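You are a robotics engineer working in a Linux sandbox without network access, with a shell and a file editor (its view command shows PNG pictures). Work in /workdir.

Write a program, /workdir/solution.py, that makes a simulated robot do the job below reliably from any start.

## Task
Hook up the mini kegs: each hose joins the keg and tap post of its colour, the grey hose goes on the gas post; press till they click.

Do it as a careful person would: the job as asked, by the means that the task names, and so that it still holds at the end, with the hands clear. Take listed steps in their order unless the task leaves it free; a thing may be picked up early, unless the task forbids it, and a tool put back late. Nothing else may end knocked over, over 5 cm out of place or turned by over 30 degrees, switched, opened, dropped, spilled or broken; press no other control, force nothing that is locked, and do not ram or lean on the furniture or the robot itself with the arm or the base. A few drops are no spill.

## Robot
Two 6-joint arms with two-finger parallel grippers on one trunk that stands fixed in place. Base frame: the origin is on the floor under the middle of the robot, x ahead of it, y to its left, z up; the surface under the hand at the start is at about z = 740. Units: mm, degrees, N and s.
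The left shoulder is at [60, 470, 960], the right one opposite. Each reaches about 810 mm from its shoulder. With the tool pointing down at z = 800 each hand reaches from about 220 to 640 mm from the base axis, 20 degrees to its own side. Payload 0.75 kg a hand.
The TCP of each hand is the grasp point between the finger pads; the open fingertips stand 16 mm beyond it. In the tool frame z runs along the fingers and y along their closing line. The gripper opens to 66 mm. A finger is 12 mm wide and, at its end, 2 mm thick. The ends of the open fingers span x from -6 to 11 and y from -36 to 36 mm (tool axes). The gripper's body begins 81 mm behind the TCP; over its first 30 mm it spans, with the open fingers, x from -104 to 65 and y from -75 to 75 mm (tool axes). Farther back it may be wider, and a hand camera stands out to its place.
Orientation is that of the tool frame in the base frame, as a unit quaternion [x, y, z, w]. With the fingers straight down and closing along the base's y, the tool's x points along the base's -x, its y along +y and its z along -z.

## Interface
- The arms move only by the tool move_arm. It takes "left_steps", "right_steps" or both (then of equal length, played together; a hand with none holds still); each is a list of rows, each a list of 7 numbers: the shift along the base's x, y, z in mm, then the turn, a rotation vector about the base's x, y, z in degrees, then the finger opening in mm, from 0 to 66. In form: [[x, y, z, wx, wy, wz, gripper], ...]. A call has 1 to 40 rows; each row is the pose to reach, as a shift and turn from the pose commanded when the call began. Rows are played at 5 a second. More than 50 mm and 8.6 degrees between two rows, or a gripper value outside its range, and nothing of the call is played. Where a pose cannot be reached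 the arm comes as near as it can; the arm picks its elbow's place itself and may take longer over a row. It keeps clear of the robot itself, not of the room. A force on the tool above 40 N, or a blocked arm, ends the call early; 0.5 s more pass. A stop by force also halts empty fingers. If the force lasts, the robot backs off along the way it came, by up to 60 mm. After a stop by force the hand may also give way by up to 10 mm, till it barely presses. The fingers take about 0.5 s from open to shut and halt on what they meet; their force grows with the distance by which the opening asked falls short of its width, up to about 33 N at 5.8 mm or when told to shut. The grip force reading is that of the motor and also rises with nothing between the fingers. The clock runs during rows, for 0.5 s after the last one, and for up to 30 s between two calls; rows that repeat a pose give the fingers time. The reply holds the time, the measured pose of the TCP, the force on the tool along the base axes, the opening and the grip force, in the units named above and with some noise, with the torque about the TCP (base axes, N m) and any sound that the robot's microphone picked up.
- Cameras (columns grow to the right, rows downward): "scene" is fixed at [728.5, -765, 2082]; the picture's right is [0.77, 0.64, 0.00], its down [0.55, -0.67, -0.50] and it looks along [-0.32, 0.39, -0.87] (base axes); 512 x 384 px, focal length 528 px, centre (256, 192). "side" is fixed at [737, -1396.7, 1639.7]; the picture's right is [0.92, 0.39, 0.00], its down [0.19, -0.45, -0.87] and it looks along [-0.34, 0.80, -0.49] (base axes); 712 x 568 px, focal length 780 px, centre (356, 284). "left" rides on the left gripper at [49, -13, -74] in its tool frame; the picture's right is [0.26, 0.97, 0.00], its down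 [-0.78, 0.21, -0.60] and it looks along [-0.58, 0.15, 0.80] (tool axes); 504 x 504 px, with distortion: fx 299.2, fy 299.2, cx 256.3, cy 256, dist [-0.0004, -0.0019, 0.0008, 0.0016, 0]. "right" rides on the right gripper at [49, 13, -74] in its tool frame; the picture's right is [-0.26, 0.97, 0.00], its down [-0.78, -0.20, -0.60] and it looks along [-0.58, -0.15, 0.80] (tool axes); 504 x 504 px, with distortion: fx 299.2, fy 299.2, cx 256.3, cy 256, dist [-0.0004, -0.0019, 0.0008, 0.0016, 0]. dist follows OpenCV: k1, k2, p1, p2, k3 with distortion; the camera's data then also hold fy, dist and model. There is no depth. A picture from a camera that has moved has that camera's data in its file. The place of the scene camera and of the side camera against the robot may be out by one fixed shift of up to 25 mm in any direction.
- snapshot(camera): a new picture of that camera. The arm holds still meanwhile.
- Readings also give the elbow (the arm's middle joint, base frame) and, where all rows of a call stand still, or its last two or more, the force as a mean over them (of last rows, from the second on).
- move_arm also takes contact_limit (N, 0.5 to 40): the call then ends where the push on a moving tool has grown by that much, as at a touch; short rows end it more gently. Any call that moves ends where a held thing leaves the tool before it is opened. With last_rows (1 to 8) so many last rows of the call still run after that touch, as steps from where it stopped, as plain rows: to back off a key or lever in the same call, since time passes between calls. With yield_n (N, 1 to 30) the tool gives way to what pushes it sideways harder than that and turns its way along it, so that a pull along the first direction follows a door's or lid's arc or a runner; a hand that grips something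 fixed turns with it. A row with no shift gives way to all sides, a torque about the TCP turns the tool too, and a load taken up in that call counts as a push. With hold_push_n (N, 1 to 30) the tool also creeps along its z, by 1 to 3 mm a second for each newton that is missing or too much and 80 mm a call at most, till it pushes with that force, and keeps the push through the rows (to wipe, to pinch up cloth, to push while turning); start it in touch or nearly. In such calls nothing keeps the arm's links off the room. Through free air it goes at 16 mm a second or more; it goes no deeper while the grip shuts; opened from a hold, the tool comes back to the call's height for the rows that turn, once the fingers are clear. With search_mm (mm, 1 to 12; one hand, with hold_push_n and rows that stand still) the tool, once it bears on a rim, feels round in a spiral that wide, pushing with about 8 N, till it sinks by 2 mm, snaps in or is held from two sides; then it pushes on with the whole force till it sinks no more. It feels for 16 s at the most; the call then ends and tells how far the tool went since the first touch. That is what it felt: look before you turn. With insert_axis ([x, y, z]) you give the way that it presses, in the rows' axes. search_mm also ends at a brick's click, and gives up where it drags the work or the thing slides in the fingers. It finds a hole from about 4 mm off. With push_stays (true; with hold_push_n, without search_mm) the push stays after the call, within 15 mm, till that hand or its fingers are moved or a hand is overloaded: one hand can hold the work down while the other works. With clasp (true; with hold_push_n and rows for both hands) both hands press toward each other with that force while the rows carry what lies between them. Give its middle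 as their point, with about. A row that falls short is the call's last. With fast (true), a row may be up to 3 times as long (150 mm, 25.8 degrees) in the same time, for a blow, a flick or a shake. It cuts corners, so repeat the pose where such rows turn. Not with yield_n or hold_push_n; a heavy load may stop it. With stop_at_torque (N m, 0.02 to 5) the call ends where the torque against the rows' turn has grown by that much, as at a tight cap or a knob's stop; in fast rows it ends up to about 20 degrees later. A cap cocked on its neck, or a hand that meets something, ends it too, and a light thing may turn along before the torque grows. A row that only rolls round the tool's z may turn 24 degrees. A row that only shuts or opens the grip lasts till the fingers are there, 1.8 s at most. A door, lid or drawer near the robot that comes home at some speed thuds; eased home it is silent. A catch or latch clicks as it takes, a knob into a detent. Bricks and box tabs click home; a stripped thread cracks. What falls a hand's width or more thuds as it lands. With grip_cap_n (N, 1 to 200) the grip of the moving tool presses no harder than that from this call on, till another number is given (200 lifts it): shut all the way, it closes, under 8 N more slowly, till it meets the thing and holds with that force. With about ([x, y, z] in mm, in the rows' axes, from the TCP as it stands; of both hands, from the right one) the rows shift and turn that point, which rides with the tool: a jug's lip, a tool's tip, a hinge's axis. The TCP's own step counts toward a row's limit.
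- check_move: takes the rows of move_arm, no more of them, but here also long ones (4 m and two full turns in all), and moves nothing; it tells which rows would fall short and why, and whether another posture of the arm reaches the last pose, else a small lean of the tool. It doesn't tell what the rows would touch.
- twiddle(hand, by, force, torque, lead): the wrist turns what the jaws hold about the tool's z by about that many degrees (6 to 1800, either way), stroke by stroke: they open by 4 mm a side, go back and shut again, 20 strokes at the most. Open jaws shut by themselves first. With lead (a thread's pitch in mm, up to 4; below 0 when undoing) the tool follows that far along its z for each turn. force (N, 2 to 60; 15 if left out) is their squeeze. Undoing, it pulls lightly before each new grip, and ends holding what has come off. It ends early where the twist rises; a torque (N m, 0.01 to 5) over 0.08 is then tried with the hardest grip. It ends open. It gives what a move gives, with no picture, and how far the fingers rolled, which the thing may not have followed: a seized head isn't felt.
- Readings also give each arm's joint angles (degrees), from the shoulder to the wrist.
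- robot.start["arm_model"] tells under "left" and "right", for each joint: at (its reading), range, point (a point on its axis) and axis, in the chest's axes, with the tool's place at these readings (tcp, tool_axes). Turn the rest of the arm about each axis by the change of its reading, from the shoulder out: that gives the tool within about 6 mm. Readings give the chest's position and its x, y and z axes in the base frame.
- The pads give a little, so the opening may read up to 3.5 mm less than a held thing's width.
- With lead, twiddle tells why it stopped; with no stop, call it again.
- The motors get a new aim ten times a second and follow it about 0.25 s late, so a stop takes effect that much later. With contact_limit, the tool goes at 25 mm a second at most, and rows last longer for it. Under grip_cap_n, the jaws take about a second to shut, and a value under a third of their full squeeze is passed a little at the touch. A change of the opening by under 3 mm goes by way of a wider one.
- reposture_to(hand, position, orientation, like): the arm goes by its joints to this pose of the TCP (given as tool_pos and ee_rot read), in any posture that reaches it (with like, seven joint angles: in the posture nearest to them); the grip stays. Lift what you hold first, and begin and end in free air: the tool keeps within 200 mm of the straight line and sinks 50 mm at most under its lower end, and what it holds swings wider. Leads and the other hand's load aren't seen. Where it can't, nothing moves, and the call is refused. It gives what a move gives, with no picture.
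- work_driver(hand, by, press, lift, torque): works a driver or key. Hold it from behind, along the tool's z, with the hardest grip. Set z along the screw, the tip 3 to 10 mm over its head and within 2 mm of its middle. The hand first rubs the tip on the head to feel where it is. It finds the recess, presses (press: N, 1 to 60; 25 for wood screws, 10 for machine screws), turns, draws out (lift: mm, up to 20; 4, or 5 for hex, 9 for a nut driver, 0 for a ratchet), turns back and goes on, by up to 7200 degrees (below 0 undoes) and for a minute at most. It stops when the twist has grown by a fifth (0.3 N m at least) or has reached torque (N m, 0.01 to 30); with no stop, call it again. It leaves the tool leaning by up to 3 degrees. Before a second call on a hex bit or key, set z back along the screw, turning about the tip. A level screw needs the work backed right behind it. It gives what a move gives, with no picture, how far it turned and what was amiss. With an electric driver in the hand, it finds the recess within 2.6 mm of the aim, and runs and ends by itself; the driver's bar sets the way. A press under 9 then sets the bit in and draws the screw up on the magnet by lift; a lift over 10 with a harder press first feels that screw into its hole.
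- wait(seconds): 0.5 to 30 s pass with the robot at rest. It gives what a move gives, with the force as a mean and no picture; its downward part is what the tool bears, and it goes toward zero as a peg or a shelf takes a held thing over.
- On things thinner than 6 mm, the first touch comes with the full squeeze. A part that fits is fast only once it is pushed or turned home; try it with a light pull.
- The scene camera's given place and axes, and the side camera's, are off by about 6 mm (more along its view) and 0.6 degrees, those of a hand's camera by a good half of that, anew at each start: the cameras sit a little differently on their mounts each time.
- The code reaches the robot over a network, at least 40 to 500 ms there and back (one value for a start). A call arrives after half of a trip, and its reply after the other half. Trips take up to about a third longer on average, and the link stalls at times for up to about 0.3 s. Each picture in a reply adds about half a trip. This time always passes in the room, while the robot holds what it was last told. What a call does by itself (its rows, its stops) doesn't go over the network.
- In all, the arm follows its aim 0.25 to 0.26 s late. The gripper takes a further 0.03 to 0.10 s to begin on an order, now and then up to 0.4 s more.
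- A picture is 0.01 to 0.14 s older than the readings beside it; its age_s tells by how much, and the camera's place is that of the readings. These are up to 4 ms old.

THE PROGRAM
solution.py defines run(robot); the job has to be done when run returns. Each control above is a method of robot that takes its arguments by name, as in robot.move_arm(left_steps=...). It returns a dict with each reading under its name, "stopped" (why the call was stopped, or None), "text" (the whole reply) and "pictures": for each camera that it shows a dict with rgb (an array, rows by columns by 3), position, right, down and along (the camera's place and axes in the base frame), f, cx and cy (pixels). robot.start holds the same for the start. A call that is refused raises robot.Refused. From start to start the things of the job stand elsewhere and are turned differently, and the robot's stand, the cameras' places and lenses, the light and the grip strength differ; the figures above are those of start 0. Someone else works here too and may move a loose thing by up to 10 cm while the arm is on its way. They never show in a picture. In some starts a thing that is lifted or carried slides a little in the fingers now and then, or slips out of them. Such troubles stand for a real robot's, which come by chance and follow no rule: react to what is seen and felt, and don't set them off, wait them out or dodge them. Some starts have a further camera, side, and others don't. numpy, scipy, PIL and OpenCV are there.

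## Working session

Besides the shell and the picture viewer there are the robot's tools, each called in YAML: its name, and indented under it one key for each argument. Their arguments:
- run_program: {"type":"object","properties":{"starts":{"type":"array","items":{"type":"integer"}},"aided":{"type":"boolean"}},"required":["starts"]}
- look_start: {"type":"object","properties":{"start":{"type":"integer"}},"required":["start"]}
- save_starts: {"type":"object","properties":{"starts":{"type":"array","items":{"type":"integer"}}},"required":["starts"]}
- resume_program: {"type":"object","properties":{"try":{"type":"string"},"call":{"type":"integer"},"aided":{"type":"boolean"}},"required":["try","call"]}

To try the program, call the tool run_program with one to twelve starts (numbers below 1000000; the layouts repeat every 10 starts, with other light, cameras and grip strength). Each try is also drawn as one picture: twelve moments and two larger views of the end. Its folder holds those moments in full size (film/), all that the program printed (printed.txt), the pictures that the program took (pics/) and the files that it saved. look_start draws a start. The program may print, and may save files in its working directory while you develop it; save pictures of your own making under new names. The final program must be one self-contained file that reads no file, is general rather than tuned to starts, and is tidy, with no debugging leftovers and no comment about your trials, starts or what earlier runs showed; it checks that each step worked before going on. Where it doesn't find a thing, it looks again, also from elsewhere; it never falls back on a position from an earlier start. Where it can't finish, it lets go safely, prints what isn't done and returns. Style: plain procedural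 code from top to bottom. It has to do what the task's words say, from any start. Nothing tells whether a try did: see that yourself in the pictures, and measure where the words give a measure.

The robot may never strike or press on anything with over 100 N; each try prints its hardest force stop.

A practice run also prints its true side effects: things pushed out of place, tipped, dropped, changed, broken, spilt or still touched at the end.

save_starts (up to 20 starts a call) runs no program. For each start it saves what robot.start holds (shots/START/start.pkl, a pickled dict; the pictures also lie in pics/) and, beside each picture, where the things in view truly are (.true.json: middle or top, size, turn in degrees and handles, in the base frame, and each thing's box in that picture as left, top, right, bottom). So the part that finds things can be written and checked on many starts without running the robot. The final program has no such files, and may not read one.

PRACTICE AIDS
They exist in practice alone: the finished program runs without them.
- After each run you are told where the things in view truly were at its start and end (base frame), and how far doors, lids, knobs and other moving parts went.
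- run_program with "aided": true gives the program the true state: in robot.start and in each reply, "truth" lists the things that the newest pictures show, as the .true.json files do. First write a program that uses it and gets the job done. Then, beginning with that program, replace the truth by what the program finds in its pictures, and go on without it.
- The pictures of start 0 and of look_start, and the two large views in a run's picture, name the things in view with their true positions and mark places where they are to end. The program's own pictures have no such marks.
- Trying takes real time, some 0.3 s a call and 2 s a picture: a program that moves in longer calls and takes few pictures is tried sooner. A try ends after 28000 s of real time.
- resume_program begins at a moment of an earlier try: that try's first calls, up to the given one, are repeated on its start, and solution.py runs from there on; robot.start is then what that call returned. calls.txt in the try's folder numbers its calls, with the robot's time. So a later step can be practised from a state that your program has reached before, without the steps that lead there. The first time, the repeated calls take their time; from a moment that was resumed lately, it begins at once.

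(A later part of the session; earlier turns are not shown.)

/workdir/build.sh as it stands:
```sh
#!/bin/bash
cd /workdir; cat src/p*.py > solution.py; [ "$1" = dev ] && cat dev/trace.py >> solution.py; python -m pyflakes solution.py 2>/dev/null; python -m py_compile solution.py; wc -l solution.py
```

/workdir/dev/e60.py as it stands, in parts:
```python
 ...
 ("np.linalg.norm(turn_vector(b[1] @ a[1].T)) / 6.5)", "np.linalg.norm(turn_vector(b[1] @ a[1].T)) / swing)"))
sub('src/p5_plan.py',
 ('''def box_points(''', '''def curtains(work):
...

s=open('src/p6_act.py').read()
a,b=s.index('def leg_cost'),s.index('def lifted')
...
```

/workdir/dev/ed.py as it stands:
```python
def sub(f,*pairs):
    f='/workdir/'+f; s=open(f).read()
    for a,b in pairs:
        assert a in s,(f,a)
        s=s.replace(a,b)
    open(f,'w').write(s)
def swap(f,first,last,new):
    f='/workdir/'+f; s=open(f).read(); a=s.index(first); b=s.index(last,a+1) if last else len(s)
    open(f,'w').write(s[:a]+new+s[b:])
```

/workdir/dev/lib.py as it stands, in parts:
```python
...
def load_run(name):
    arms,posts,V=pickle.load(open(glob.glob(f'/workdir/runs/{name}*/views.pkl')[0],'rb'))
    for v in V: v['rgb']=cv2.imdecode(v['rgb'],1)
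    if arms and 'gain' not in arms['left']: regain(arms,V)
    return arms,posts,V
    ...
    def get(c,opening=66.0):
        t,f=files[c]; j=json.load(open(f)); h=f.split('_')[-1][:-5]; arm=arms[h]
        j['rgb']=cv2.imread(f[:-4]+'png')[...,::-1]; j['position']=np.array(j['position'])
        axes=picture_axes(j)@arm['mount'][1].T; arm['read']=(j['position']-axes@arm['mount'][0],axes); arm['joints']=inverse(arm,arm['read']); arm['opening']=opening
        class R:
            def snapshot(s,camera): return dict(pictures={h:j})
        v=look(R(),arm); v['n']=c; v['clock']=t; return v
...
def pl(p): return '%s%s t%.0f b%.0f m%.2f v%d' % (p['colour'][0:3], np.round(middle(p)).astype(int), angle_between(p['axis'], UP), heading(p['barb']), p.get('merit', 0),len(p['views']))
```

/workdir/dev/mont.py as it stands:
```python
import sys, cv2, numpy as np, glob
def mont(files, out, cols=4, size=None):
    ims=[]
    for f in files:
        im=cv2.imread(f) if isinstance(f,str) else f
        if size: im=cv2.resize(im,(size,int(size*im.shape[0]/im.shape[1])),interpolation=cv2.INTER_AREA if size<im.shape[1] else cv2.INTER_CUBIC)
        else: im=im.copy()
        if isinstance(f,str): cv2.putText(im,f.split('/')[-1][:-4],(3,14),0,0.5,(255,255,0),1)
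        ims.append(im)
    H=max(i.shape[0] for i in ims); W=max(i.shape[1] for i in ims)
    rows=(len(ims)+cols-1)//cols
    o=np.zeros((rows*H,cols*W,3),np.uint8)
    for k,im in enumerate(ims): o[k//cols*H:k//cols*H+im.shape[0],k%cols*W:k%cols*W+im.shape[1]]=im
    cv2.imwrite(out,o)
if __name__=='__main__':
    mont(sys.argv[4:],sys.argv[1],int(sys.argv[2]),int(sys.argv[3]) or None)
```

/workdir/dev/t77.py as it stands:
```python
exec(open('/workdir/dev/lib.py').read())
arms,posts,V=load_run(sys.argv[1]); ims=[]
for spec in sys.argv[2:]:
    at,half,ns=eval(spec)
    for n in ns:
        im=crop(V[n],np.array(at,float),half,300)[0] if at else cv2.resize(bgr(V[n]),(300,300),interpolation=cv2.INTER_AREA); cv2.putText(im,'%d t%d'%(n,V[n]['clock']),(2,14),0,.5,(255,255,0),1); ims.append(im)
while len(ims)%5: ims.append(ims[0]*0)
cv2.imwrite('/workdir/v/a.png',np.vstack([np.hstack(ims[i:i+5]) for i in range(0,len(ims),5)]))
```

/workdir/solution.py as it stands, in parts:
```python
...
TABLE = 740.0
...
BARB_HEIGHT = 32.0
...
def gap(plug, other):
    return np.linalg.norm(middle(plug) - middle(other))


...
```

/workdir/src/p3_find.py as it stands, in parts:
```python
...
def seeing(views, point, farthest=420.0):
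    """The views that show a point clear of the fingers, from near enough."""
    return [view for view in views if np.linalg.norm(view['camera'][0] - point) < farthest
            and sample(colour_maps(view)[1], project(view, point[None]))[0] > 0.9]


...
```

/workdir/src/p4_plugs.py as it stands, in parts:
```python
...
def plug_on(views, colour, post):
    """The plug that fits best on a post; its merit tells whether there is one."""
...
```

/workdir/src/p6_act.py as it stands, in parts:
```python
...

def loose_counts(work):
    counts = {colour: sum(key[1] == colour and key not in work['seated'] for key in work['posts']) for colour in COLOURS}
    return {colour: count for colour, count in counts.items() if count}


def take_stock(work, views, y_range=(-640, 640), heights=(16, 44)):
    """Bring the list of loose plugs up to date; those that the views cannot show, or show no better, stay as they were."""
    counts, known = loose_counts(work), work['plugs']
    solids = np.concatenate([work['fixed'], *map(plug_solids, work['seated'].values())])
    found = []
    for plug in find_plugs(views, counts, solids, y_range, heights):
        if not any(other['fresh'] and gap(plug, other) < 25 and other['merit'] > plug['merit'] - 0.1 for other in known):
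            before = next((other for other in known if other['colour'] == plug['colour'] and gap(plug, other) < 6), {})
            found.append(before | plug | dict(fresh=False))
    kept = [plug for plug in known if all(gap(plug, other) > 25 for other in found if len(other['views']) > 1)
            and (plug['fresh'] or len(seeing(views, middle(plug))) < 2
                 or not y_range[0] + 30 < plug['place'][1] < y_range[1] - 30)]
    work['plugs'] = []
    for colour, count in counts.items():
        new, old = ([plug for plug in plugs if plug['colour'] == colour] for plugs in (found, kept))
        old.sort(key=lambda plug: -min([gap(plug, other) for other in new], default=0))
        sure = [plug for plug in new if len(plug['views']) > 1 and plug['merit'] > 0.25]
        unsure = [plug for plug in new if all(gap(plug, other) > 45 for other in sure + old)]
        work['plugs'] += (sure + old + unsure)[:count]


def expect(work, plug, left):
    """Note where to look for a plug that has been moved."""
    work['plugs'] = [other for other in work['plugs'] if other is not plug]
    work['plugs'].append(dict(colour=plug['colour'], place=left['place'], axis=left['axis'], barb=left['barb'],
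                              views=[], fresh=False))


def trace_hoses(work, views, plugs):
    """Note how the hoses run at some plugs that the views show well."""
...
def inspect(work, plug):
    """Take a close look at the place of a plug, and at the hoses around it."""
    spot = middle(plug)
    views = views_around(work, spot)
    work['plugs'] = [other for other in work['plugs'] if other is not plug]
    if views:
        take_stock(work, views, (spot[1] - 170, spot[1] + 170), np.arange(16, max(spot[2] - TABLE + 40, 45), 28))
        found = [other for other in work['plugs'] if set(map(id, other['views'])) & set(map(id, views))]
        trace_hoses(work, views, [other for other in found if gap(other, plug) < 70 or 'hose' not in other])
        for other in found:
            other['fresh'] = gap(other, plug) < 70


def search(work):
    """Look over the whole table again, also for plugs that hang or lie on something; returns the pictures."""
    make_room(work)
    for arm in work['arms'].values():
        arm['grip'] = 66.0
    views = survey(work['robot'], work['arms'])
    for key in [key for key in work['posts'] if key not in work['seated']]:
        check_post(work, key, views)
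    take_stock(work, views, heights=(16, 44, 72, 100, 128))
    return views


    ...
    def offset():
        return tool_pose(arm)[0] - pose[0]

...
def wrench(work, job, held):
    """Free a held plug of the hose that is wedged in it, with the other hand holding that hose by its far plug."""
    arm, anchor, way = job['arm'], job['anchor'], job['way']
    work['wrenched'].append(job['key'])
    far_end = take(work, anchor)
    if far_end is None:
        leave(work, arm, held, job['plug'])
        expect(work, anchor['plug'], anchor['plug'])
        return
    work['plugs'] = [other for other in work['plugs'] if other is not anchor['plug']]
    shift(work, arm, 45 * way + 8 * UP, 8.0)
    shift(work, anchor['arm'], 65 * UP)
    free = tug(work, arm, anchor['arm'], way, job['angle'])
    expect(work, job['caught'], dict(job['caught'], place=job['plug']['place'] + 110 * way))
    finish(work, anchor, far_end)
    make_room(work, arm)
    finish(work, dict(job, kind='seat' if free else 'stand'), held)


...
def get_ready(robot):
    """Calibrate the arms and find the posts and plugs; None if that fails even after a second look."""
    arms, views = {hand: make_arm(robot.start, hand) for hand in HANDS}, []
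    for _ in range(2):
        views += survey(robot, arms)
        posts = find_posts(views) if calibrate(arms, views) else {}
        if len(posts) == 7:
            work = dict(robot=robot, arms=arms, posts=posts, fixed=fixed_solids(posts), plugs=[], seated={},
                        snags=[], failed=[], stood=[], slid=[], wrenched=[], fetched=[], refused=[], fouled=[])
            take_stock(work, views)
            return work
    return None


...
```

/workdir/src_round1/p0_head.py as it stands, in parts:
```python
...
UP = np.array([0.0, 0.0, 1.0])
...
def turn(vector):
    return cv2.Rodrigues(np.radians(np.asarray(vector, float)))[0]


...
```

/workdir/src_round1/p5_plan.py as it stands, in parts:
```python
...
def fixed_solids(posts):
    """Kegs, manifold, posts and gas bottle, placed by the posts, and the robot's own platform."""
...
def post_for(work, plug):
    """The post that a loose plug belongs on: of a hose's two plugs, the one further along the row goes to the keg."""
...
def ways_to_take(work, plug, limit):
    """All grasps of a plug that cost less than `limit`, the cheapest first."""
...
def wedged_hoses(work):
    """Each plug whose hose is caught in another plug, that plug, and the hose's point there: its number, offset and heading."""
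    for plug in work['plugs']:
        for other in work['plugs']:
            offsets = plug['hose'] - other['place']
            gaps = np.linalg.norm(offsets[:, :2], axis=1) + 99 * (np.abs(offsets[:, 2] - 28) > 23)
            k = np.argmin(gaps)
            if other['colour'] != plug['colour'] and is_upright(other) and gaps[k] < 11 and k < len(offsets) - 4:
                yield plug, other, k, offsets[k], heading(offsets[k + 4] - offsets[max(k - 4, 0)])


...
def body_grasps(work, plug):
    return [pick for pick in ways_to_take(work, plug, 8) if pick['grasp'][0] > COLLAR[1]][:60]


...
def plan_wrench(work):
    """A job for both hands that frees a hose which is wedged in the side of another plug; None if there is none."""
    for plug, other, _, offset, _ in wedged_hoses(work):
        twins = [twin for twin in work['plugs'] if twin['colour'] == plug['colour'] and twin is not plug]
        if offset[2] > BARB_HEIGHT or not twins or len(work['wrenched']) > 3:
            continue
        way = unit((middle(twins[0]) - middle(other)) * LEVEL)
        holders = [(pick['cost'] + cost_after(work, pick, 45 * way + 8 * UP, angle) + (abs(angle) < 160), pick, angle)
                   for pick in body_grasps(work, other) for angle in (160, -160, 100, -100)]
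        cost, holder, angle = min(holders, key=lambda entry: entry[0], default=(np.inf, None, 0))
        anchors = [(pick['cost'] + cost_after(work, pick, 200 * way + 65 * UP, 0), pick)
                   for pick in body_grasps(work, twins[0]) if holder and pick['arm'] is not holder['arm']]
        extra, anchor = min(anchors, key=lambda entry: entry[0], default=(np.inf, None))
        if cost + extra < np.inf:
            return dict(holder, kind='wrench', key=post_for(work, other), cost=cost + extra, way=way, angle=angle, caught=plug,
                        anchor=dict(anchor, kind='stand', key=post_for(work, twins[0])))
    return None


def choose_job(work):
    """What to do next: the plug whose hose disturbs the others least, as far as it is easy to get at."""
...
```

View /workdir/v/a.png

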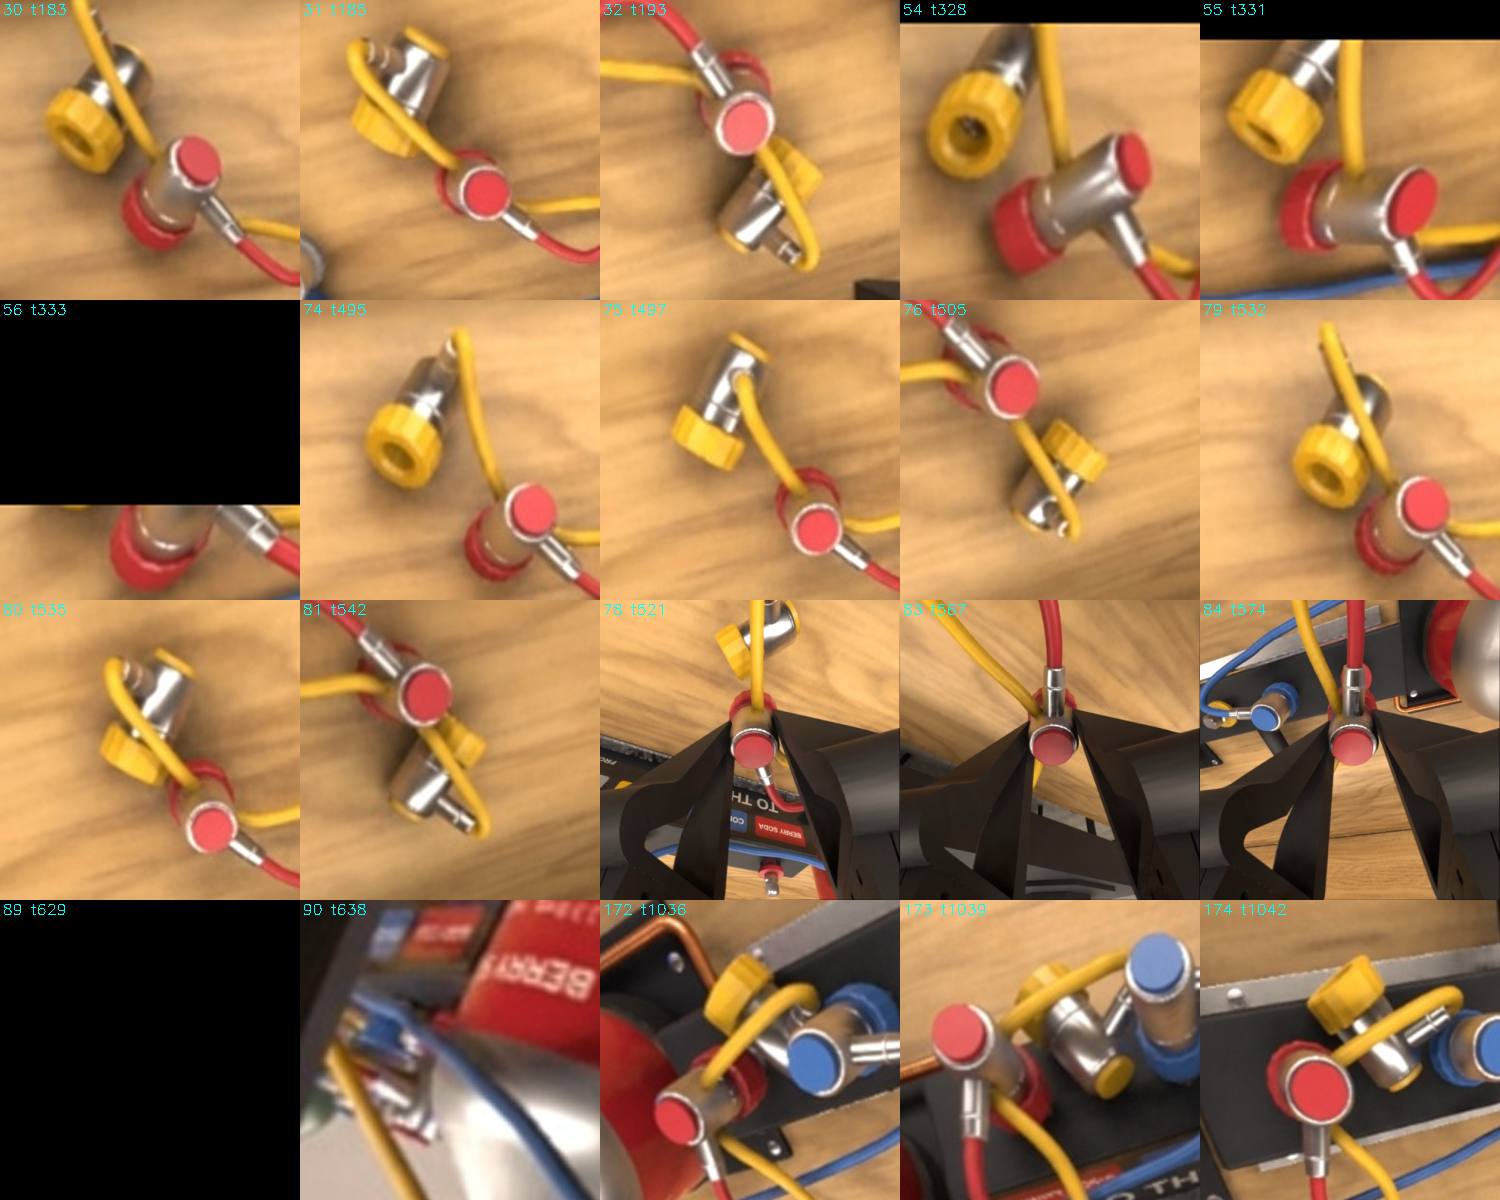

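```bash
cd /workdir && grep -H TUG runs/0[4-6]*/dbg.txt | sed 's/runs.//; s/.dbg.txt//; s/, / /g' | cut -c1-170; cat > dev/t78.py <<'EOF'
exec(open('/workdir/dev/lib.py').read())
arms,posts,V=load_run('061_start420')
work=dict(robot=None,arms=arms,posts=posts,fixed=fixed_solids(posts),plugs=[],seated={},wrenched=[],snags=[],failed=[],stood=[],slid=[],fetched=[],refused=[],fouled=[],wedged=[])
take_stock(work,V[:20])
for ns in ((20,21,22),(23,24,25),(30,31,32),(33,34,35),(36,37,38)):
    views=[V[n] for n in ns]; y=np.mean([v['camera'][0][1] for v in views])
    for p in work['plugs']: p['fresh']=False
    take_stock(work,views,(y-170,y+170)); P=[p for p in work['plugs'] if set(map(id,p['views']))&set(map(id,views))]; trace_hoses(work,views,P)
    print(ns,[pl(p) for p in work['plugs']])
    if all('hose' in p for p in work['plugs']):
        print('   ',[(a['colour'],b['colour'],k,o) for a,b,k,o,_ in wedged_hoses(work)]); j=plan_wrench(work); print('   ',j and (j['cost'],j['grasp'],j['anchor']['grasp']))
    if ns[0]==30: print([p['hose'][:20:2].round().tolist() for p in P if p['colour']=='yellow'])
for p in work['plugs']: print(pl(p),[(g['arm']['hand'],g['grasp'],round(g['cost'],1)) for g in body_grasps(work,p)[:3]])
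EOF
python dev/t78.py
```

```text
055_start200: 152   TUG True [6 6 7 10 10 11 12 5] [23.0 23.1]
055_start210: 158   TUG True [6 7 7 9 11 14 15 20 17 14 4] [22.8 22.8]
055_start220: 160   TUG False [7 8 9 10 11 15 17 20 20 25 0] [0.1 23.0]
056_start160: 151   TUG True [6 7 8 7 8 9 8 10 12 5] [22.8 22.5]
056_start170: 167   TUG True [6 9 6 9 10 12 12 13 6] [22.8 22.9]
056_start180: 149   TUG True [8 9 14 16 12 9] [22.5 22.8]
056_start190: 144   TUG True [7 7 6 6 8 7 11 4] [22.9 22.9]
056_start200: 162   TUG False [7 8 8 7 11 13 14 15 18 17 21] [22.7 23.0]
056_start200: 171   TUG True [10 15 4] [22.9 22.5]
056_start220: 161   TUG True [6 6 8 10 7 12 5] [22.5 23.0]
057_start230: 167   TUG True [9 8 10 12 8 11 14 15 17 19 14 19 19 21 -1 3 4 4 3 -3] [22.6 22.5]
057_start240: 177   TUG True [7 7 6 7 8 10 11 11 10 15 17 19 -3 8 15 13 16 8 5 4 3 -4] [23.1 22.9]
057_start250: 145   TUG True [8 8 12 13 9 8 13 11 12 5 4 4 4 -4] [23.0 23.0]
057_start260: 174   TUG True [10 10 14 17 21 23 -2 5 7 6 8 9 11 13 15 16 15 18 4 3 3 3 -3] [22.9 22.6]
057_start270: 175   TUG True [6 6 7 8 9 10 11 11 14 15 14 17 17 16 20 0 4 4 4 3 -4] [22.7 22.6]
057_start280: 161   TUG True [7 7 7 7 7 7 6 5 6 5 5 6 5 5 5 5 4 4 4 3 -3] [23.0 23.0]
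061_start420: 160   TUG False [9 12 14 17 20 23 -2 7 6 9 11 14 15 15] [22.7 4.6]
(20, 21, 22) ['red[320 246 763] t1 b146 m0.55 v3', 'red[ 314 -316  762] t2 b68 m0.46 v4', 'yel[305 209 764] t3 b-116 m0.49 v3', 'yel[ 296 -351  763] t1 b-58 m0.46 v4', 'blu[376 180 762] t1 b27 m0.47 v3', 'blu[ 370 -380  763] t8 b69 m0.43 v4', 'gre[ 337 -366  764] t13 b-37 m0.39 v4']
(23, 24, 25) ['red[ 314 -316  762] t2 b69 m0.52 v3', 'red[320 246 763] t1 b146 m0.55 v3', 'yel[ 296 -351  762] t2 b-58 m0.44 v3', 'yel[305 209 764] t3 b-116 m0.49 v3', 'blu[ 370 -380  763] t8 b69 m0.39 v3', 'blu[ 423 -201  765] t77 b70 m0.27 v2', 'gre[ 338 -366  764] t12 b-37 m0.36 v3']
    [('yellow', 'red', np.int64(14), array([ 3.6, -2.1, 19.8])), ('grey', 'blue', np.int64(0), array([-3.5, -5.3, 39.6]))]
    (np.float64(0.47095462059692705), (26, 0, 0, 0), (26, 0, 0, 0))
(30, 31, 32) ['red[ 322 -265  766] t22 b32 m0.53 v3', 'red[320 246 763] t1 b146 m0.55 v3', 'yel[ 279 -283  755] t95 b160 m0.28 v3', 'yel[305 209 764] t3 b-116 m0.49 v3', 'blu[ 370 -379  764] t7 b69 m0.33 v3', 'blu[ 404 -349  763] t69 b96 m0.16 v1', 'gre[ 338 -366  765] t15 b-37 m0.38 v3']
    [('grey', 'blue', np.int64(0), array([-4.2, -5.3, 40.5]))]
    None
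[[[269.0, -275.0, 788.0], [264.0, -286.0, 788.0], [256.0, -285.0, 779.0], [258.0, -286.0, 777.0], [269.0, -284.0, 780.0], [281.0, -281.0, 782.0], [292.0, -277.0, 779.0], [301.0, -272.0, 775.0], [311.0, -266.0, 771.0], [322.0, -261.0, 769.0]]]
(33, 34, 35) ['red[322 196 761] t0 b119 m0.59 v3', 'red[ 322 -265  766] t22 b32 m0.53 v3', 'yel[329 124 755] t95 b8 m0.57 v3', 'yel[ 279 -283  755] t95 b160 m0.28 v3', 'blu[377 180 762] t0 b28 m0.43 v3', 'blu[ 370 -379  764] t7 b69 m0.33 v3', 'gre[ 338 -366  765] t15 b-37 m0.38 v3']
    [('grey', 'blue', np.int64(0), array([-4.2, -5.3, 40.5]))]
    None
(36, 37, 38) ['red[ 322 -265  766] t20 b34 m0.62 v2', 'red[322 196 761] t0 b119 m0.59 v3', 'yel[ 280 -282  755] t95 b-164 m0.62 v3', 'yel[329 124 755] t95 b8 m0.57 v3', 'blu[ 370 -380  763] t9 b69 m0.41 v3', 'blu[377 180 762] t0 b28 m0.43 v3', 'gre[ 338 -366  765] t11 b-38 m0.41 v3']
    [('grey', 'blue', np.int64(0), array([-2.6, -5.6, 39.1]))]
    None
red[ 322 -265  766] t20 b34 m0.62 v2 [('right', (26, 0, 0, 0), np.float64(0.0)), ('right', (26, 0, 345, 0), np.float64(0.1)), ('right', (26, 0, 15, 0), np.float64(0.1))]
red[322 196 761] t0 b119 m0.59 v3 [('left', (26, 0, 180, 0), np.float64(0.0)), ('left', (26, 0, 195, 0), np.float64(0.1)), ('left', (26, 0, 165, 0), np.float64(0.1))]
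yel[ 280 -282  755] t95 b-164 m0.62 v3 []
yel[329 124 755] t95 b8 m0.57 v3 []
blu[ 370 -380  763] t9 b69 m0.41 v3 [('right', (27, -20, 225, 12), np.float64(2.9)), ('right', (27, 15, 45, -12), np.float64(3.1)), ('right', (27, 30, 45, -12), np.float64(3.7))]
blu[377 180 762] t0 b28 m0.43 v3 [('left', (27, -20, 165, 0), np.float64(1.1)), ('left', (27, -20, 180, 0), np.float64(1.2)), ('left', (27, 30, 345, 0), np.float64(1.3))]
gre[ 338 -366  765] t11 b-38 m0.41 v3 [('right', (26, 0, 0, 0), np.float64(0.2)), ('right', (27, 15, 180, 0), np.float64(0.2)), ('right', (27, 15, 165, 0), np.float64(0.3))]
```

```bash
cd /workdir && cat > /tmp/e4.py <<'EOF'
import sys; sys.path.insert(0,'/workdir/dev')
from ed import *
sub('src/p5_plan.py',
('''            offsets = plug['hose'] - other['place']
''','''            offsets = (plug['hose'] - other['place']) @ turn(np.degrees(np.cross(UP, other['axis'])))
'''),
('''for pick in body_grasps(work, twins[0]) if holder and''','''for pick in ways_to_take(work, twins[0], 8)[:60] if holder and'''))
EOF
python /tmp/e4.py; sed -i 's/(36,37,38)):/(36,37,38),(54,55,56),(74,75,76),(79,80,81)):/; /^for p in work/d; /if ns\[0\]==30/d; s/print(ns,\[pl(p) for p in work\[.plugs.\]\])/print(ns)/' dev/t78.py; python dev/t78.py; cat > dev/t79.py <<'EOF'
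exec(open('/workdir/dev/lib.py').read())
arms,posts,V=load_run('061_start420')
work=dict(robot=None,arms=arms,posts=posts,fixed=fixed_solids(posts),plugs=[],seated={},wrenched=[],snags=[],failed=[],stood=[],slid=[],fetched=[],refused=[],fouled=[],wedged=[])
S=V[182:202]
for key in work['posts']:
    if key!=('tap','yellow'):
        p=plug_on(seeing(S,work['posts'][key]+22*UP),key[1],work['posts'][key]); work['seated'][key]=dict(p,place=work['posts'][key],axis=UP)
_pn=plug_near
def plug_near(views,colour,spot,solids):
    r=_pn(views,colour,spot,solids); print('     near',spot,r and pl(r)); return r
for H in ((16,44,72,100,128),(16,44,65,86,114,135)):
  for views in (V[98:118],V[118:121],V[182:202],V[172:175]):
    work['plugs']=[]; take_stock(work,views,heights=H); print(H,views[0]['n'],[pl(p) for p in work['plugs']])
trace_hoses(work,views,work['plugs']); j=choose_job(work); print(j and (j['kind'],j.get('grasp'),j['cost']))
EOF
python dev/t79.py
```

```text
(20, 21, 22)
(23, 24, 25)
    [('yellow', 'red', np.int64(15), array([ 2.9,  3. , 21.2])), ('grey', 'blue', np.int64(0), array([-8.9, -4.3, 38.9]))]
    (np.float64(0.47095462059692705), (26, 0, 0, 0), (26, 0, 0, 0))
(30, 31, 32)
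    [('yellow', 'red', np.int64(18), array([-0.3,  3.3, 26.1])), ('grey', 'blue', np.int64(0), array([-9.1, -4.5, 39.8]))]
    (np.float64(0.33421683661040325), (26, 0, 0, 0), (26, 0, 0, 0))
(33, 34, 35)
    [('yellow', 'red', np.int64(18), array([-0.3,  3.3, 26.1])), ('grey', 'blue', np.int64(0), array([-9.1, -4.5, 39.8]))]
    (np.float64(3.797575533204332), (26, 0, 0, 0), (7, -90, 180, 0))
(36, 37, 38)
    [('grey', 'blue', np.int64(0), array([-8.4, -4.9, 38.4]))]
    None
(54, 55, 56)
    []
    None
(74, 75, 76)
    []
    None
(79, 80, 81)
    []
    None
     near [ 365.  -122.5  784. ] yel[ 371 -129  768] t19 b-118 m0.03 v4
     near [ 507.5 -202.5  840. ] yel[ 522 -197  828] t90 b111 m0.14 v4
     near [ 375.  -137.5  756. ] yel[ 360 -129  758] t112 b117 m0.03 v4
     near [ 357.5 -112.5  812. ] yel[ 379 -111  808] t66 b-160 m0.03 v3
     near [ 367.5 -152.5  784. ] yel[ 373 -141  774] t54 b-169 m0.03 v4
     near [ 425. -195.  784.] yel[ 423 -213  754] t98 b-33 m0.02 v4
     near [ 357.5 -140.   812. ] yel[ 377 -139  814] t75 b-93 m0.03 v3
     near [355.  -87.5 840. ] yel[374 -92 847] t70 b75 m0.03 v3
(16, 44, 72, 100, 128) 98 ['yel[ 522 -197  828] t90 b111 m0.14 v4']
     near [432.5 -15.  868. ] yel[423  -3 879] t78 b60 m0.09 v1
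     near [440.   12.5 840. ] yel[427  22 842] t66 b97 m0.10 v1
     near [ 510.  -202.5  840. ] yel[ 523 -194  827] t85 b114 m0.12 v3
     near [ 427.5 -190.   784. ] None
     near [337.5 -65.  756. ] yel[321 -64 765] t63 b-172 m0.01 v2
     near [447.5  40.  812. ] yel[434  48 813] t60 b95 m0.12 v1
     near [342.5 -77.5 784. ] None
     near [300. -25. 784.] yel[285 -25 767] t33 b-102 m0.02 v1
(16, 44, 72, 100, 128) 118 []
     near [ 370. -125.  784.] yel[ 374 -142  769] t44 b-89 m0.04 v4
     near [ 507.5 -202.5  840. ] yel[ 516 -194  847] t74 b-94 m0.03 v4
     near [ 380. -140.  756.] yel[ 397 -137  766] t58 b88 m0.03 v4
     near [ 360.  -112.5  812. ] yel[ 348 -107  806] t107 b-40 m0.02 v3
     near [ 367.5 -155.   784. ] None
     near [ 417.5 -195.   840. ] yel[ 404 -185  823] t54 b138 m0.02 v3
     near [ 357.5 -142.5  812. ] yel[ 378 -141  820] t73 b-103 m0.04 v3
     near [ 522.5 -207.5  812. ] yel[ 528 -200  820] t91 b-91 m0.05 v4
(16, 44, 72, 100, 128) 182 []
     near [ 387.5 -122.5  756. ] yel[ 380 -108  765] t49 b-54 m0.06 v1
     near [ 572.5 -220.   756. ] yel[ 584 -213  769] t50 b149 m0.09 v1
     near [ 362.5 -142.5  784. ] yel[ 369 -132  776] t44 b-6 m0.05 v2
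     near [ 572.5 -200.   756. ] yel[ 585 -203  767] t44 b21 m0.07 v1
     near [ 512.5 -205.   756. ] yel[ 525 -206  755] t106 b-82 m0.03 v2
     near [ 510.  -202.5  840. ] yel[ 525 -195  830] t73 b-112 m0.06 v3
     near [ 367.5 -127.5  756. ] yel[ 385 -124  752] t92 b-67 m0.04 v2
     near [310. -85. 756.] yel[319 -91 760] t9 b100 m0.03 v1
(16, 44, 72, 100, 128) 172 []
     near [ 365.  -122.5  784. ] yel[ 371 -129  768] t19 b-118 m0.03 v4
     near [ 375.  -137.5  756. ] yel[ 360 -129  758] t112 b117 m0.03 v4
     near [ 515.  -207.5  826. ] yel[ 522 -197  827] t92 b115 m0.15 v4
     near [ 475.  -217.5  826. ] yel[ 496 -208  825] t95 b-72 m0.26 v4
     near [ 360.  -112.5  805. ] yel[ 377 -120  809] t64 b179 m0.02 v3
     near [ 497.5 -207.5  854. ] yel[ 510 -198  861] t74 b-111 m0.06 v4
     near [ 367.5 -152.5  784. ] yel[ 373 -141  774] t54 b-169 m0.03 v4
     near [ 352.5 -132.5  826. ] yel[ 365 -134  830] t78 b120 m0.02 v3
     near [375.  -57.5 854. ] yel[361 -45 846] t97 b13 m0.01 v4
(16, 44, 65, 86, 114, 135) 98 ['yel[ 496 -208  825] t95 b-72 m0.26 v4']
     near [ 507.5 -195.   826. ] yel[ 495 -208  825] t96 b-68 m0.33 v3
     near [445.   27.5 826. ] yel[431  35 827] t67 b96 m0.10 v1
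     near [437.5   0.  854. ] yel[424  12 854] t65 b-110 m0.09 v1
     near [430.  -22.5 875. ] yel[420  -9 881] t72 b56 m0.05 v1
     near [ 427.5 -190.   784. ] None
     near [337.5 -65.  756. ] yel[321 -64 765] t63 b-172 m0.01 v2
     near [342.5 -77.5 784. ] None
     near [300. -25. 784.] yel[285 -25 767] t33 b-102 m0.02 v1
     near [272.5   2.5 756. ] None
(16, 44, 65, 86, 114, 135) 118 ['yel[ 495 -208  825] t96 b-68 m0.33 v3']
     near [ 370. -125.  784.] yel[ 374 -142  769] t44 b-89 m0.04 v4
     near [ 380. -140.  756.] yel[ 397 -137  766] t58 b88 m0.03 v4
     near [ 515. -205.  826.] yel[ 521 -196  825] t97 b123 m0.08 v4
     near [ 472.5 -217.5  826. ] yel[ 496 -207  825] t95 b-69 m0.26 v4
     near [ 362.5 -115.   805. ] yel[ 375 -123  815] t68 b125 m0.01 v4
     near [ 497.5 -200.   854. ] yel[ 513 -197  855] t77 b-97 m0.05 v4
     near [ 367.5 -155.   784. ] None
     near [ 360. -145.  805.] yel[ 343 -154  806] t101 b112 m0.03 v3
     near [375. -65. 854.] yel[390 -80 853] t64 b145 m0.01 v4
(16, 44, 65, 86, 114, 135) 182 ['yel[ 496 -207  825] t95 b-69 m0.26 v4']
     near [ 387.5 -122.5  756. ] yel[ 380 -108  765] t49 b-54 m0.06 v1
     near [ 572.5 -220.   756. ] yel[ 584 -213  769] t50 b149 m0.09 v1
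     near [ 362.5 -142.5  784. ] yel[ 369 -132  776] t44 b-6 m0.05 v2
     near [ 572.5 -200.   756. ] yel[ 585 -203  767] t44 b21 m0.07 v1
     near [ 512.5 -205.   756. ] yel[ 525 -206  755] t106 b-82 m0.03 v2
     near [ 507.5 -190.   826. ] yel[ 523 -194  822] t96 b-50 m0.13 v3
     near [ 367.5 -127.5  756. ] yel[ 385 -124  752] t92 b-67 m0.04 v2
     near [310. -85. 756.] yel[319 -91 760] t9 b100 m0.03 v1
     near [ 325. -105.  784.] yel[ 345 -102  764] t67 b-60 m0.04 v1
(16, 44, 65, 86, 114, 135) 172 ['yel[ 523 -194  822] t96 b-50 m0.13 v3']
('stand', (7, -90, 225, 0), np.float64(17.175986696920894))
```

```bash
cd /workdir && cat > /tmp/e5.py <<'EOF'
import sys; sys.path.insert(0,'/workdir/dev')
from ed import *
sub('src/p5_plan.py',
('''    for plug, other, _, offset, _ in wedged_hoses(work):
        twins =''','''    seen = [(plug, other) for plug, other, _, offset, _ in wedged_hoses(work) if offset[2] <= BARB_HEIGHT]
    felt = [(plug, other) for plug in work['plugs'] for other in work['plugs']
            if (post_for(work, plug), post_for(work, other)) == work['wedged'] and gap(plug, other) < 120]
    for plug, other in seen + felt:
        twins ='''),
("if offset[2] > BARB_HEIGHT or not twins or len(work['wrenched']) > 3:","if not twins or len(work['wrenched']) > 3:"))
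sub('src/p6_act.py',
('''    expect(work, job['caught'], dict(''','''    work['wedged'] = None if free else (caught_key, job['key'])
    expect(work, job['caught'], dict('''),
("arm, anchor, way = job['arm'], job['anchor'], job['way']","arm, anchor, way, caught_key = job['arm'], job['anchor'], job['way'], post_for(work, job['caught'])"),
("plugs=[], seated={},\n","plugs=[], seated={}, wedged=None,\n"),
('''def loose_counts(work):''','''# Heights over the table at which a plug's colour shows when it lies or stands on the table or the manifold, or hangs.
HEIGHTS = np.array([16, 44, 65, 86, 114, 138, 166, 194, 222])


def loose_counts(work):'''),
("heights=(16, 44)):","heights=HEIGHTS[:2]):"),
("np.arange(16, max(spot[2] - TABLE + 40, 45), 28))","HEIGHTS[HEIGHTS < max(spot[2] - TABLE + 36, 45)])"),
("heights=(16, 44, 72, 100, 128))","heights=HEIGHTS[:6])"))
EOF
python /tmp/e5.py; ./build.sh; awk 'length>130' solution.py; grep -n -B4 -A3 "^HEIGHTS" solution.py; sed -i "s/wedged=\[\]/wedged=(('tap','yellow'),('tap','red'))/" dev/t78.py; python dev/t78.py; grep -l CAUGHT runs/061*/dbg.txt; for r in 414 424 434 423; do echo == $r; dev/story.sh 061_start$r 0 9999 100 | grep -vE "PRESS ok|CAP True|PRESS ON"; done
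```

```text
2106 solution.py
1538-
1539-# ---------------------------------------------------------------- keeping track of the plugs
1540-
1541-# Heights over the table at which a plug's colour shows when it lies or stands on the table or the manifold, or hangs.
1542:HEIGHTS = np.array([16, 44, 65, 86, 114, 138, 166, 194, 222])
1543-
1544-
1545-def loose_counts(work):
(20, 21, 22)
(23, 24, 25)
    [('yellow', 'red', np.int64(15), array([ 2.9,  3. , 21.2])), ('grey', 'blue', np.int64(0), array([-8.9, -4.3, 38.9]))]
    (np.float64(0.47095462059692705), (26, 0, 0, 0), (26, 0, 0, 0))
(30, 31, 32)
    [('yellow', 'red', np.int64(18), array([-0.3,  3.3, 26.1])), ('grey', 'blue', np.int64(0), array([-9.1, -4.5, 39.8]))]
    (np.float64(0.33421683661040325), (26, 0, 0, 0), (26, 0, 0, 0))
(33, 34, 35)
    [('yellow', 'red', np.int64(18), array([-0.3,  3.3, 26.1])), ('grey', 'blue', np.int64(0), array([-9.1, -4.5, 39.8]))]
    (np.float64(3.797575533204332), (26, 0, 0, 0), (7, -90, 180, 0))
(36, 37, 38)
    [('grey', 'blue', np.int64(0), array([-8.4, -4.9, 38.4]))]
    (np.float64(3.8031214516237295), (26, 0, 0, 0), (7, -90, 180, 0))
(54, 55, 56)
    []
    (np.float64(3.8103265296700073), (26, 0, 0, 0), (7, -90, 180, 0))
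(74, 75, 76)
    []
    (np.float64(3.885784241380493), (26, 0, 0, 0), (7, -90, 180, 0))
(79, 80, 81)
    []
    (np.float64(3.914724855374646), (26, 0, 345, 0), (7, -90, 180, 0))
runs/061_start420/dbg.txt
runs/061_start423/dbg.txt
== 414
 119 STAND tap grey right 27 15 195 0 5 gre[ 463 -393 760] t1 b121 m0.42 
 146 LEFT gre[ 409 -559 762] t0 b-129 m0.00
 181 SEAT tap yellow right 27 -20 0 0 0 yel[ 274 -469 762] t0 b-9 m0.59 
 241 SEAT keg yellow right 9 45 285 0 4 yel[455 -51 762] t1 b88 m0.60 
 313 SEAT tap blue right 26 0 180 0 0 blu[ 428 -479 761] t1 b120 m0.59 
 363 SEAT keg blue left 27 30 165 0 0 blu[426 79 762] t0 b-123 m0.52 
 429 SEAT tap red right 8 -55 180 0 9 red[ 382 -402 753] t95 b53 m0.52 
 503 STAND keg red left 7 -90 180 0 13 red[406 155 754] t96 b-86 m0.60 
 544 LEFT red[331 -31 755] t90 b128 m0.00
 590 FETCHED keg red right 11 hidden None at [322 4 781] to [376 -42 786]
 602 SEAT keg red left 7 -70 210 0 10 red[291 -9 768] t118 b-108 m0.16 
 611 take FAILED
 626 SEAT keg red left 7 -70 210 0 18 red[291 -11 769] t120 b125 m0.25 
 640 take FAILED
 707 FETCHED keg red right 14 hidden None at [350 23. 778] to [ 368 -125 786]
 717 SEAT keg red right 8 -55 180 0 7 red[ 357 -153 753] t95 b72 m0.47 
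 771 SEAT tap grey right 26 0 180 0 0 gre[ 408 -559 760] t0 b-133 m0.43 
== 424
 153 STAND tap grey right 27 15 195 0 5 gre[ 462 -394 762] t1 b121 m0.36 
 188 LEFT gre[ 386 -560 763] t1 b-130 m0.00
 228 SEAT tap yellow right 27 -20 0 0 0 yel[ 273 -470 761] t0 b-8 m0.58 
 284 SEAT keg yellow right 9 45 285 0 4 yel[455 -52 764] t1 b89 m0.62 
 361 SEAT tap blue right 26 0 180 0 0 blu[ 428 -480 761] t1 b119 m0.57 
 435 SEAT keg blue left 27 30 165 0 0 blu[427 77 762] t0 b-122 m0.49 
 537 SEAT tap red right 8 -55 180 0 8 red[ 386 -397 754] t94 b61 m0.45 
 644 STAND keg red left 7 90 15 0 13 red[417 114 754] t95 b-116 m0.64 
 683 LEFT red[334 -54 756] t90 b132 m0.00
 702 SEAT keg red right 26 45 0 0 2 red[340 -48 755] t88 b30 m0.57 
 708 take FAILED
 722 SEAT keg red right 7 -70 165 0 9 red[340 -45 756] t87 b-158 m0.61 
 840 CAP False 6
 918 CAP False 5
 918 SEAT keg red right 27 30 180 0 0 red[ 538 -140 946] t2 b-109 m0.44 
 969 SEAT tap grey right 26 0 180 0 0 gre[ 386 -560 761] t0 b-130 m0.47 
== 434
 140 STAND tap grey right 27 15 180 0 5 gre[ 463 -393 762] t2 b121 m0.39 
 174 LEFT gre[ 407 -559 762] t0 b-39 m0.00
 213 SEAT tap yellow right 27 -20 0 0 0 yel[ 274 -470 761] t0 b-8 m0.57 
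 317 SEAT keg yellow right 9 45 285 0 4 yel[455 -51 763] t0 b87 m0.63 
 387 SEAT tap blue right 26 0 180 0 0 blu[ 429 -479 761] t1 b120 m0.58 
 464 SEAT keg blue left 27 30 165 0 0 blu[426 80 762] t0 b-123 m0.51 
 539 SEAT tap red right 8 -55 180 0 8 red[ 382 -401 754] t95 b-98 m0.49 
 600 LEFT red[ 328 -297 755] t90 b113 m0.00
 690 FETCHED keg red left 13 hidden None at [410 1 796] to [360 -34 808. ]
 697 SEAT keg red right 8 55 345 0 4 red[334 -10 755] t96 b-165 m0.63 
 756 SEAT tap red right 8 55 0 0 6 red[ 326 -296 754] t96 b-22 m0.69 
 818 SEAT tap grey right 26 0 180 0 0 gre[ 406 -557 761] t2 b-102 m0.43 
== 423
 103 STAND tap grey right 27 15 165 0 4 gre[ 452 -310 761] t1 b146 m0.40 
 136 LEFT gre[ 399 -446 764] t0 b2 m0.00
 166 SEAT keg blue left 27 15 15 0 0 blu[357 284 762] t0 b-15 m0.53 
 220 SEAT tap blue right 27 15 15 0 0 blu[ 448 -256 760] t1 b-89 m0.46 
 274 SEAT keg yellow left 27 30 180 12 1 yel[311 176 763] t1 b-121 m0.62 
 331 SEAT tap yellow right 26 0 0 0 0 yel[ 307 -319 762] t1 b-32 m0.53 
 389 SEAT keg red left 26 45 30 0 4 red[313 339 761] t1 b-156 m0.58 
 486 ! [left] out of reach None [ 530 -37 1019] 0.1
 518 SEAT tap red right 7 -70 195 0 10 red[ 481 -216 766] t42 b97 m0.52 
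 541 ! CAUGHT #73
 548 LEFT red[ 477 -215 766] t43 b100 m0.00
 570 STAND tap red right 7 90 345 0 15 red[ 470 -214 754] t90 b90 m0.66 
 604 LEFT red[ 328 -123 755] t90 b-64 m0.00
 611 SEAT tap red right 8 -55 195 0 6 red[ 323 -147 754] t95 b-129 m0.64 
 667 LEFT red[ 326 -204 755] t90 b-62 m0.00
 681 SEAT tap red right 7 -70 195 0 10 red[ 314 -196 754] t96 b-113 m0.68 
 695 LOST red[ 331 -212 762] t0 b-114 m0.00
 707 SEAT tap red right 7 -70 195 0 9 red[ 319 -217 753] t96 b-123 m0.64 
 765 CAP False 3
 829 SEARCHED
 860 SEAT tap red right 26 0 345 0 1 red[ 539 -190 851] t41 b83 m0.23 
 898 SEAT tap grey right 27 15 180 0 0 gre[ 392 -452 764] t10 b-36 m0.46 
```

```bash
cd /workdir && python dev/t77.py 061_start423 "0,0,(72,73)" "(480,-215,765),70,(69,70,71)"; awk '$1>=389 && $1<=520' runs/061_start423/dbg.txt | cut -c1-220;  awk '$1>=700 && $1<=900' runs/061_start423/dbg.txt | cut -c1-260; echo; awk '$1>=720 && $1<=970' runs/061_start424/dbg.txt | cut -c1-300
```

```text
 389  stock 1.1s [59, 60, 61] red[313 339 761] t1 b-156 m0.58 | all 3
 389   hoses red n41 lead52 w89 c50;
 389 JOB 1.2s SEAT keg red left (26, 45, 30, 0) 4.7 red[313 339 761] t1 b-156 m0.58   
 397   refit #62 [ 0.9 -1.9  0.6] q0.84
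 403   grip 23.1
 404   hand #63 open23.1 pad[ 3.1 -0.9 27. ] lean48 roll1.8 q0.56 0.91
 411   hand #64 open23.1 pad[ 1.8 -0.7 27.9] lean57 roll1.9 q0.68 0.88
 411   post [0. 0. 0.] q0.00
 413   hand #65 open23.1 pad[ 1.6 -0.8 27.9] lean56 roll1.9 q0.83 0.86
 413   post [-0.4  0.9  1. ] q1.00
 428   PRESS ON b-91 12/6N<15,t7> 8/8N<10,t6> 6/8N<8,t7> 4/13N<7,t9> 4/18N<7,t9> 4/20N<7,t9> 4/-4N<7,t9> [-0.6 -0. ] n8
 428   hand #66 open23.1 pad[ 1.  -0.7 27.7] lean56 roll1.7 q0.79 0.75
 439   refit #67 [-2.1 -2.7  3.5] q0.72
 468   refit #68 [ 0.2  0.9 -0.7] q0.72
 486     ! ['left'] out of reach None  [ 530.5  -37.6 1019.7] 0.1
 488   CAP True 5 -1/11N<6,t5>(2,1) -1/15N<6,t6>(1,0) -2/19N<6,t7>(1,0) -2/19N<6,t7>(-0,0) -2/20N<5,t9>(-1,-1) -2/20N<5,t7>(0,-2) -3/20N<5,t7>(-0,-2) -3/23N<4,t8>(-2,-4) -3/24N<4,t8>(-2,-6) -3/20N<4,t8>(-1,-5) -2/-3N<4,t
 518  stock 0.4s [69, 70, 71] red[ 481 -216  766] t42 b97 m0.52 | all 2
 518   hoses red n41 lead-4 w-3 c224;
 518 JOB 0.6s SEAT tap red right (7, -70, 195, 0) 10.5 red[ 481 -216  766] t42 b97 m0.52   
 707  stock 0.6s [93, 94, 95] red[ 319 -217  753] t96 b-123 m0.64 | all 2
 707   hoses red n39 lead34 w130 c156;
 707 JOB 0.6s SEAT tap red right (7, -70, 195, 0) 9.8 red[ 319 -217  753] t96 b-123 m0.64   
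 713   refit #96 [ 0.6 -0.3 -0.6] q0.74
 720   grip 29.2
 721   hand #97 open29.2 pad[-2.   0.3  6. ] lean-71 roll1.2 q0.94 0.98
 734   hand #98 open29.2 pad[-2.3 -0.   5.8] lean-71 roll1.6 q0.96 0.98
 734   post [0.4 1.6 0.6] q0.97
 745   PRESS ON b87 13/8N<14,t1> 7/13N<10,t17> 7/11N<10,t17> 7/17N<10,t18> 5/18N<9,t21> 2/20N<9,t21> 2/0N<9,t21> [ 3.9 -2. ] n8
 745   hand #99 open28.8 None q0.04 0.21
 759   refit #100 [-1.5 -2.2  0.6] q0.25
 765   refit #101 [ 1.9 -3.   0.6] q0.19
 765   CAP False 3 
 785  on red [ 533 -177  822] [102, 103, 104] [ 4.1  0.2 -7. ] t12 m0.11
 829  stock 3.0s [122, 123, 124] red[ 540 -191  850] t41 b77 m0.20; gre[ 391 -452  764] t9 b-37 m0.50 | all 2
 829 SEARCHED
 860  stock 1.0s [125, 126, 127] red[ 539 -190  851] t41 b83 m0.23 | all 2
 860   hoses red n41 lead89 w68 c257;
 860 JOB 0.2s SEAT tap red right (26, 0, 345, 0) 1.1 red[ 539 -190  851] t41 b83 m0.23   
 865   refit #128 [0.  0.2 0.9] q0.76
 869   grip 23.2
 871   hand #129 open23.2 pad[-1.6  0.4 25.6] lean1 roll-0.5 q0.94 0.97
 874   hand #130 open23.2 pad[-1.6  0.6 25.5] lean1 roll-0.6 q0.88 0.97
 874   post [0.3 0.5 0.3] q0.70
 886   PRESS ok b129 4/10N<5,t0> 4/14N<4,t0> 3/17N<4,t0> -1/20N<-1,t0>* -1/-5N<0,t0> [ 0.5 -0.1] n8
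 898  stock 0.2s [131, 132, 133] gre[ 392 -452  764] t10 b-36 m0.46 | all 1
 898   hoses gre n24 lead26 w40 c17;
 898 JOB 0.8s SEAT tap grey right (27, 15, 180, 0) 0.4 gre[ 392 -452  764] t10 b-36 m0.46   

 722  stock 0.7s [85, 86, 87] red[340 -45 756] t87 b-158 m0.61 | all 2
 722   hoses red n39 lead-11 w-100 c58;
 722 JOB 0.9s SEAT keg red right (7, -70, 165, 0) 9.2 red[340 -45 756] t87 b-158 m0.61   
 733   refit #88 [-1.   0.2 -0. ] q0.81
 741   grip 28.9
 742   hand #89 open28.9 pad[-1.4 -0.1  5.4] lean-80 roll1.6 q0.35 0.96
 752   hand #90 open28.4 pad[-1.2 -0.5  5.1] lean-80 roll1.6 q0.84 0.86
 752   post [-0.1 -0.1  0.2] q0.62
 767   PRESS ON b-137 13/4N<13,t4> 7/8N<7,t3> 6/8N<6,t3> 6/14N<6,t3> 5/20N<5,t3> 5/23N<5,t3> 5/-1N<5,t3> [1.6 0.3] n8
 767   hand #91 open28.4 pad[-1.1 -0.7  5.1] lean-80 roll1.5 q0.67 0.73
 781   refit #92 [-0.9 -0.   0.4] q0.78
 812   refit #93 [-2.1 -0.5  1. ] q0.78
 840   CAP False 6 -0/14N<5,t4>(2,-1) -1/16N<5,t4>(2,-0) -1/16N<5,t4>(2,-0) -1/22N<5,t5>(3,-0) -1/23N<5,t5>(2,1) -1/23N<4,t4>(2,1) -1/23N<5,t5>(2,1) -1/27N<4,t4>(1,1) -0/25N<5,t1>(-0,-2) -1/24N<5,t5>(2,1) -1/-3N<5,t3>(2,1) r [1.8 0.8]| -1/11N<5,t3>(1,0) -1/18N<5,t4>(1,1) -1/17N<5,t4>(1,1) -1/19N<5,t
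 851  on red [ 537 -140  918] [94, 95] [ 0.3 -0.2  4.8] t2 m0.44
 858   refit #96 [-0.8 -1.2  1.1] q0.65
 890   refit #97 [-0.3  0.2  0.7] q0.71
 918   CAP False 5 -1/10N<5,t3>(0,1) -1/16N<5,t3>(-0,2) -1/18N<5,t4>(-1,2) -1/21N<5,t4>(-1,2) -1/22N<5,t4>(-1,2) -1/23N<5,t4>(1,2) -1/23N<4,t4>(1,2) -2/29N<4,t4>(-1,2) -1/26N<5,t3>(-1,1) -1/28N<5,t6>(-0,3) -1/4N<5,t5>(-0,3) r [-0.1  2.6]| -0/12N<5,t3>(1,2) -0/16N<5,t3>(1,2) -1/21N<5,t4>(1,2) -1/20N<
 918   hoses red n9 lead1 w1 c28;
 918 JOB 0.3s SEAT keg red right (27, 30, 180, 0) 0.3 red[ 538 -140  946] t2 b-109 m0.44   
 921   refit #98 [-0.5  0.3  0.4] q0.80
 927   grip 22.7
 929   hand #99 open22.7 pad[-1.7  0.1 26.9] lean29 roll-0.0 q0.94 0.90
 933   hand #100 open22.7 pad[-1.9  0.3 27. ] lean29 roll-0.2 q0.94 0.92
 933   post [-0.5  0.3  0.8] q0.71
 948   PRESS ok b-165 4/9N<5,t1> 4/14N<4,t1> 3/18N<4,t1> -1/19N<0,t2>* -1/4N<0,t2> [ 1.4 -0. ] n8
 969  stock 0.2s [101, 102, 103] gre[ 386 -560  761] t0 b-130 m0.47 | all 1
 969   hoses gre n41 lead45 w140 c65;
 969 JOB 0.7s SEAT tap grey right (26, 0, 180, 0) 0.0 gre[ 386 -560  761] t0 b-130 m0.47   
```

View /workdir/v/a.png

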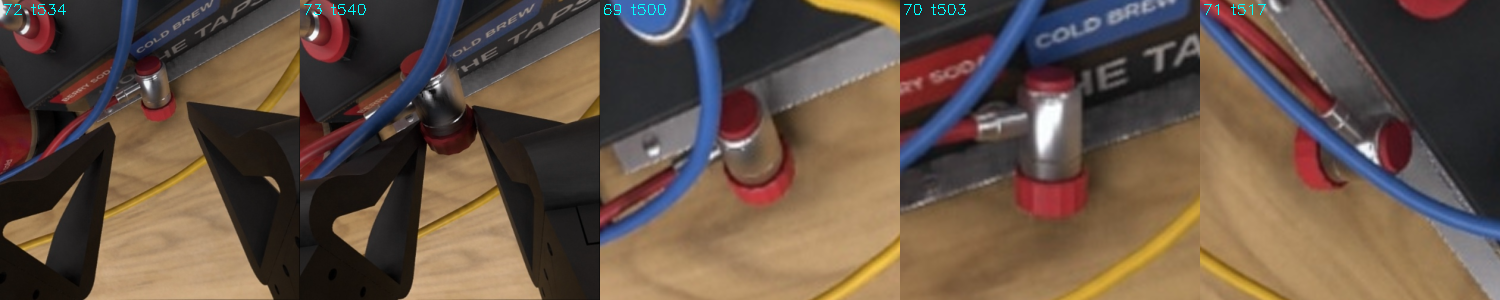

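```bash
cd /workdir && ./build.sh && cp solution.py sol_round2.py && cp -r src src_round2 && grep -nE "open\(|pickle|import |environ|truth" solution.py; python -c "import solution"
```

```text
2106 solution.py
6:import cv2
7:import numpy as np
8:from scipy.spatial.transform import Rotation
```

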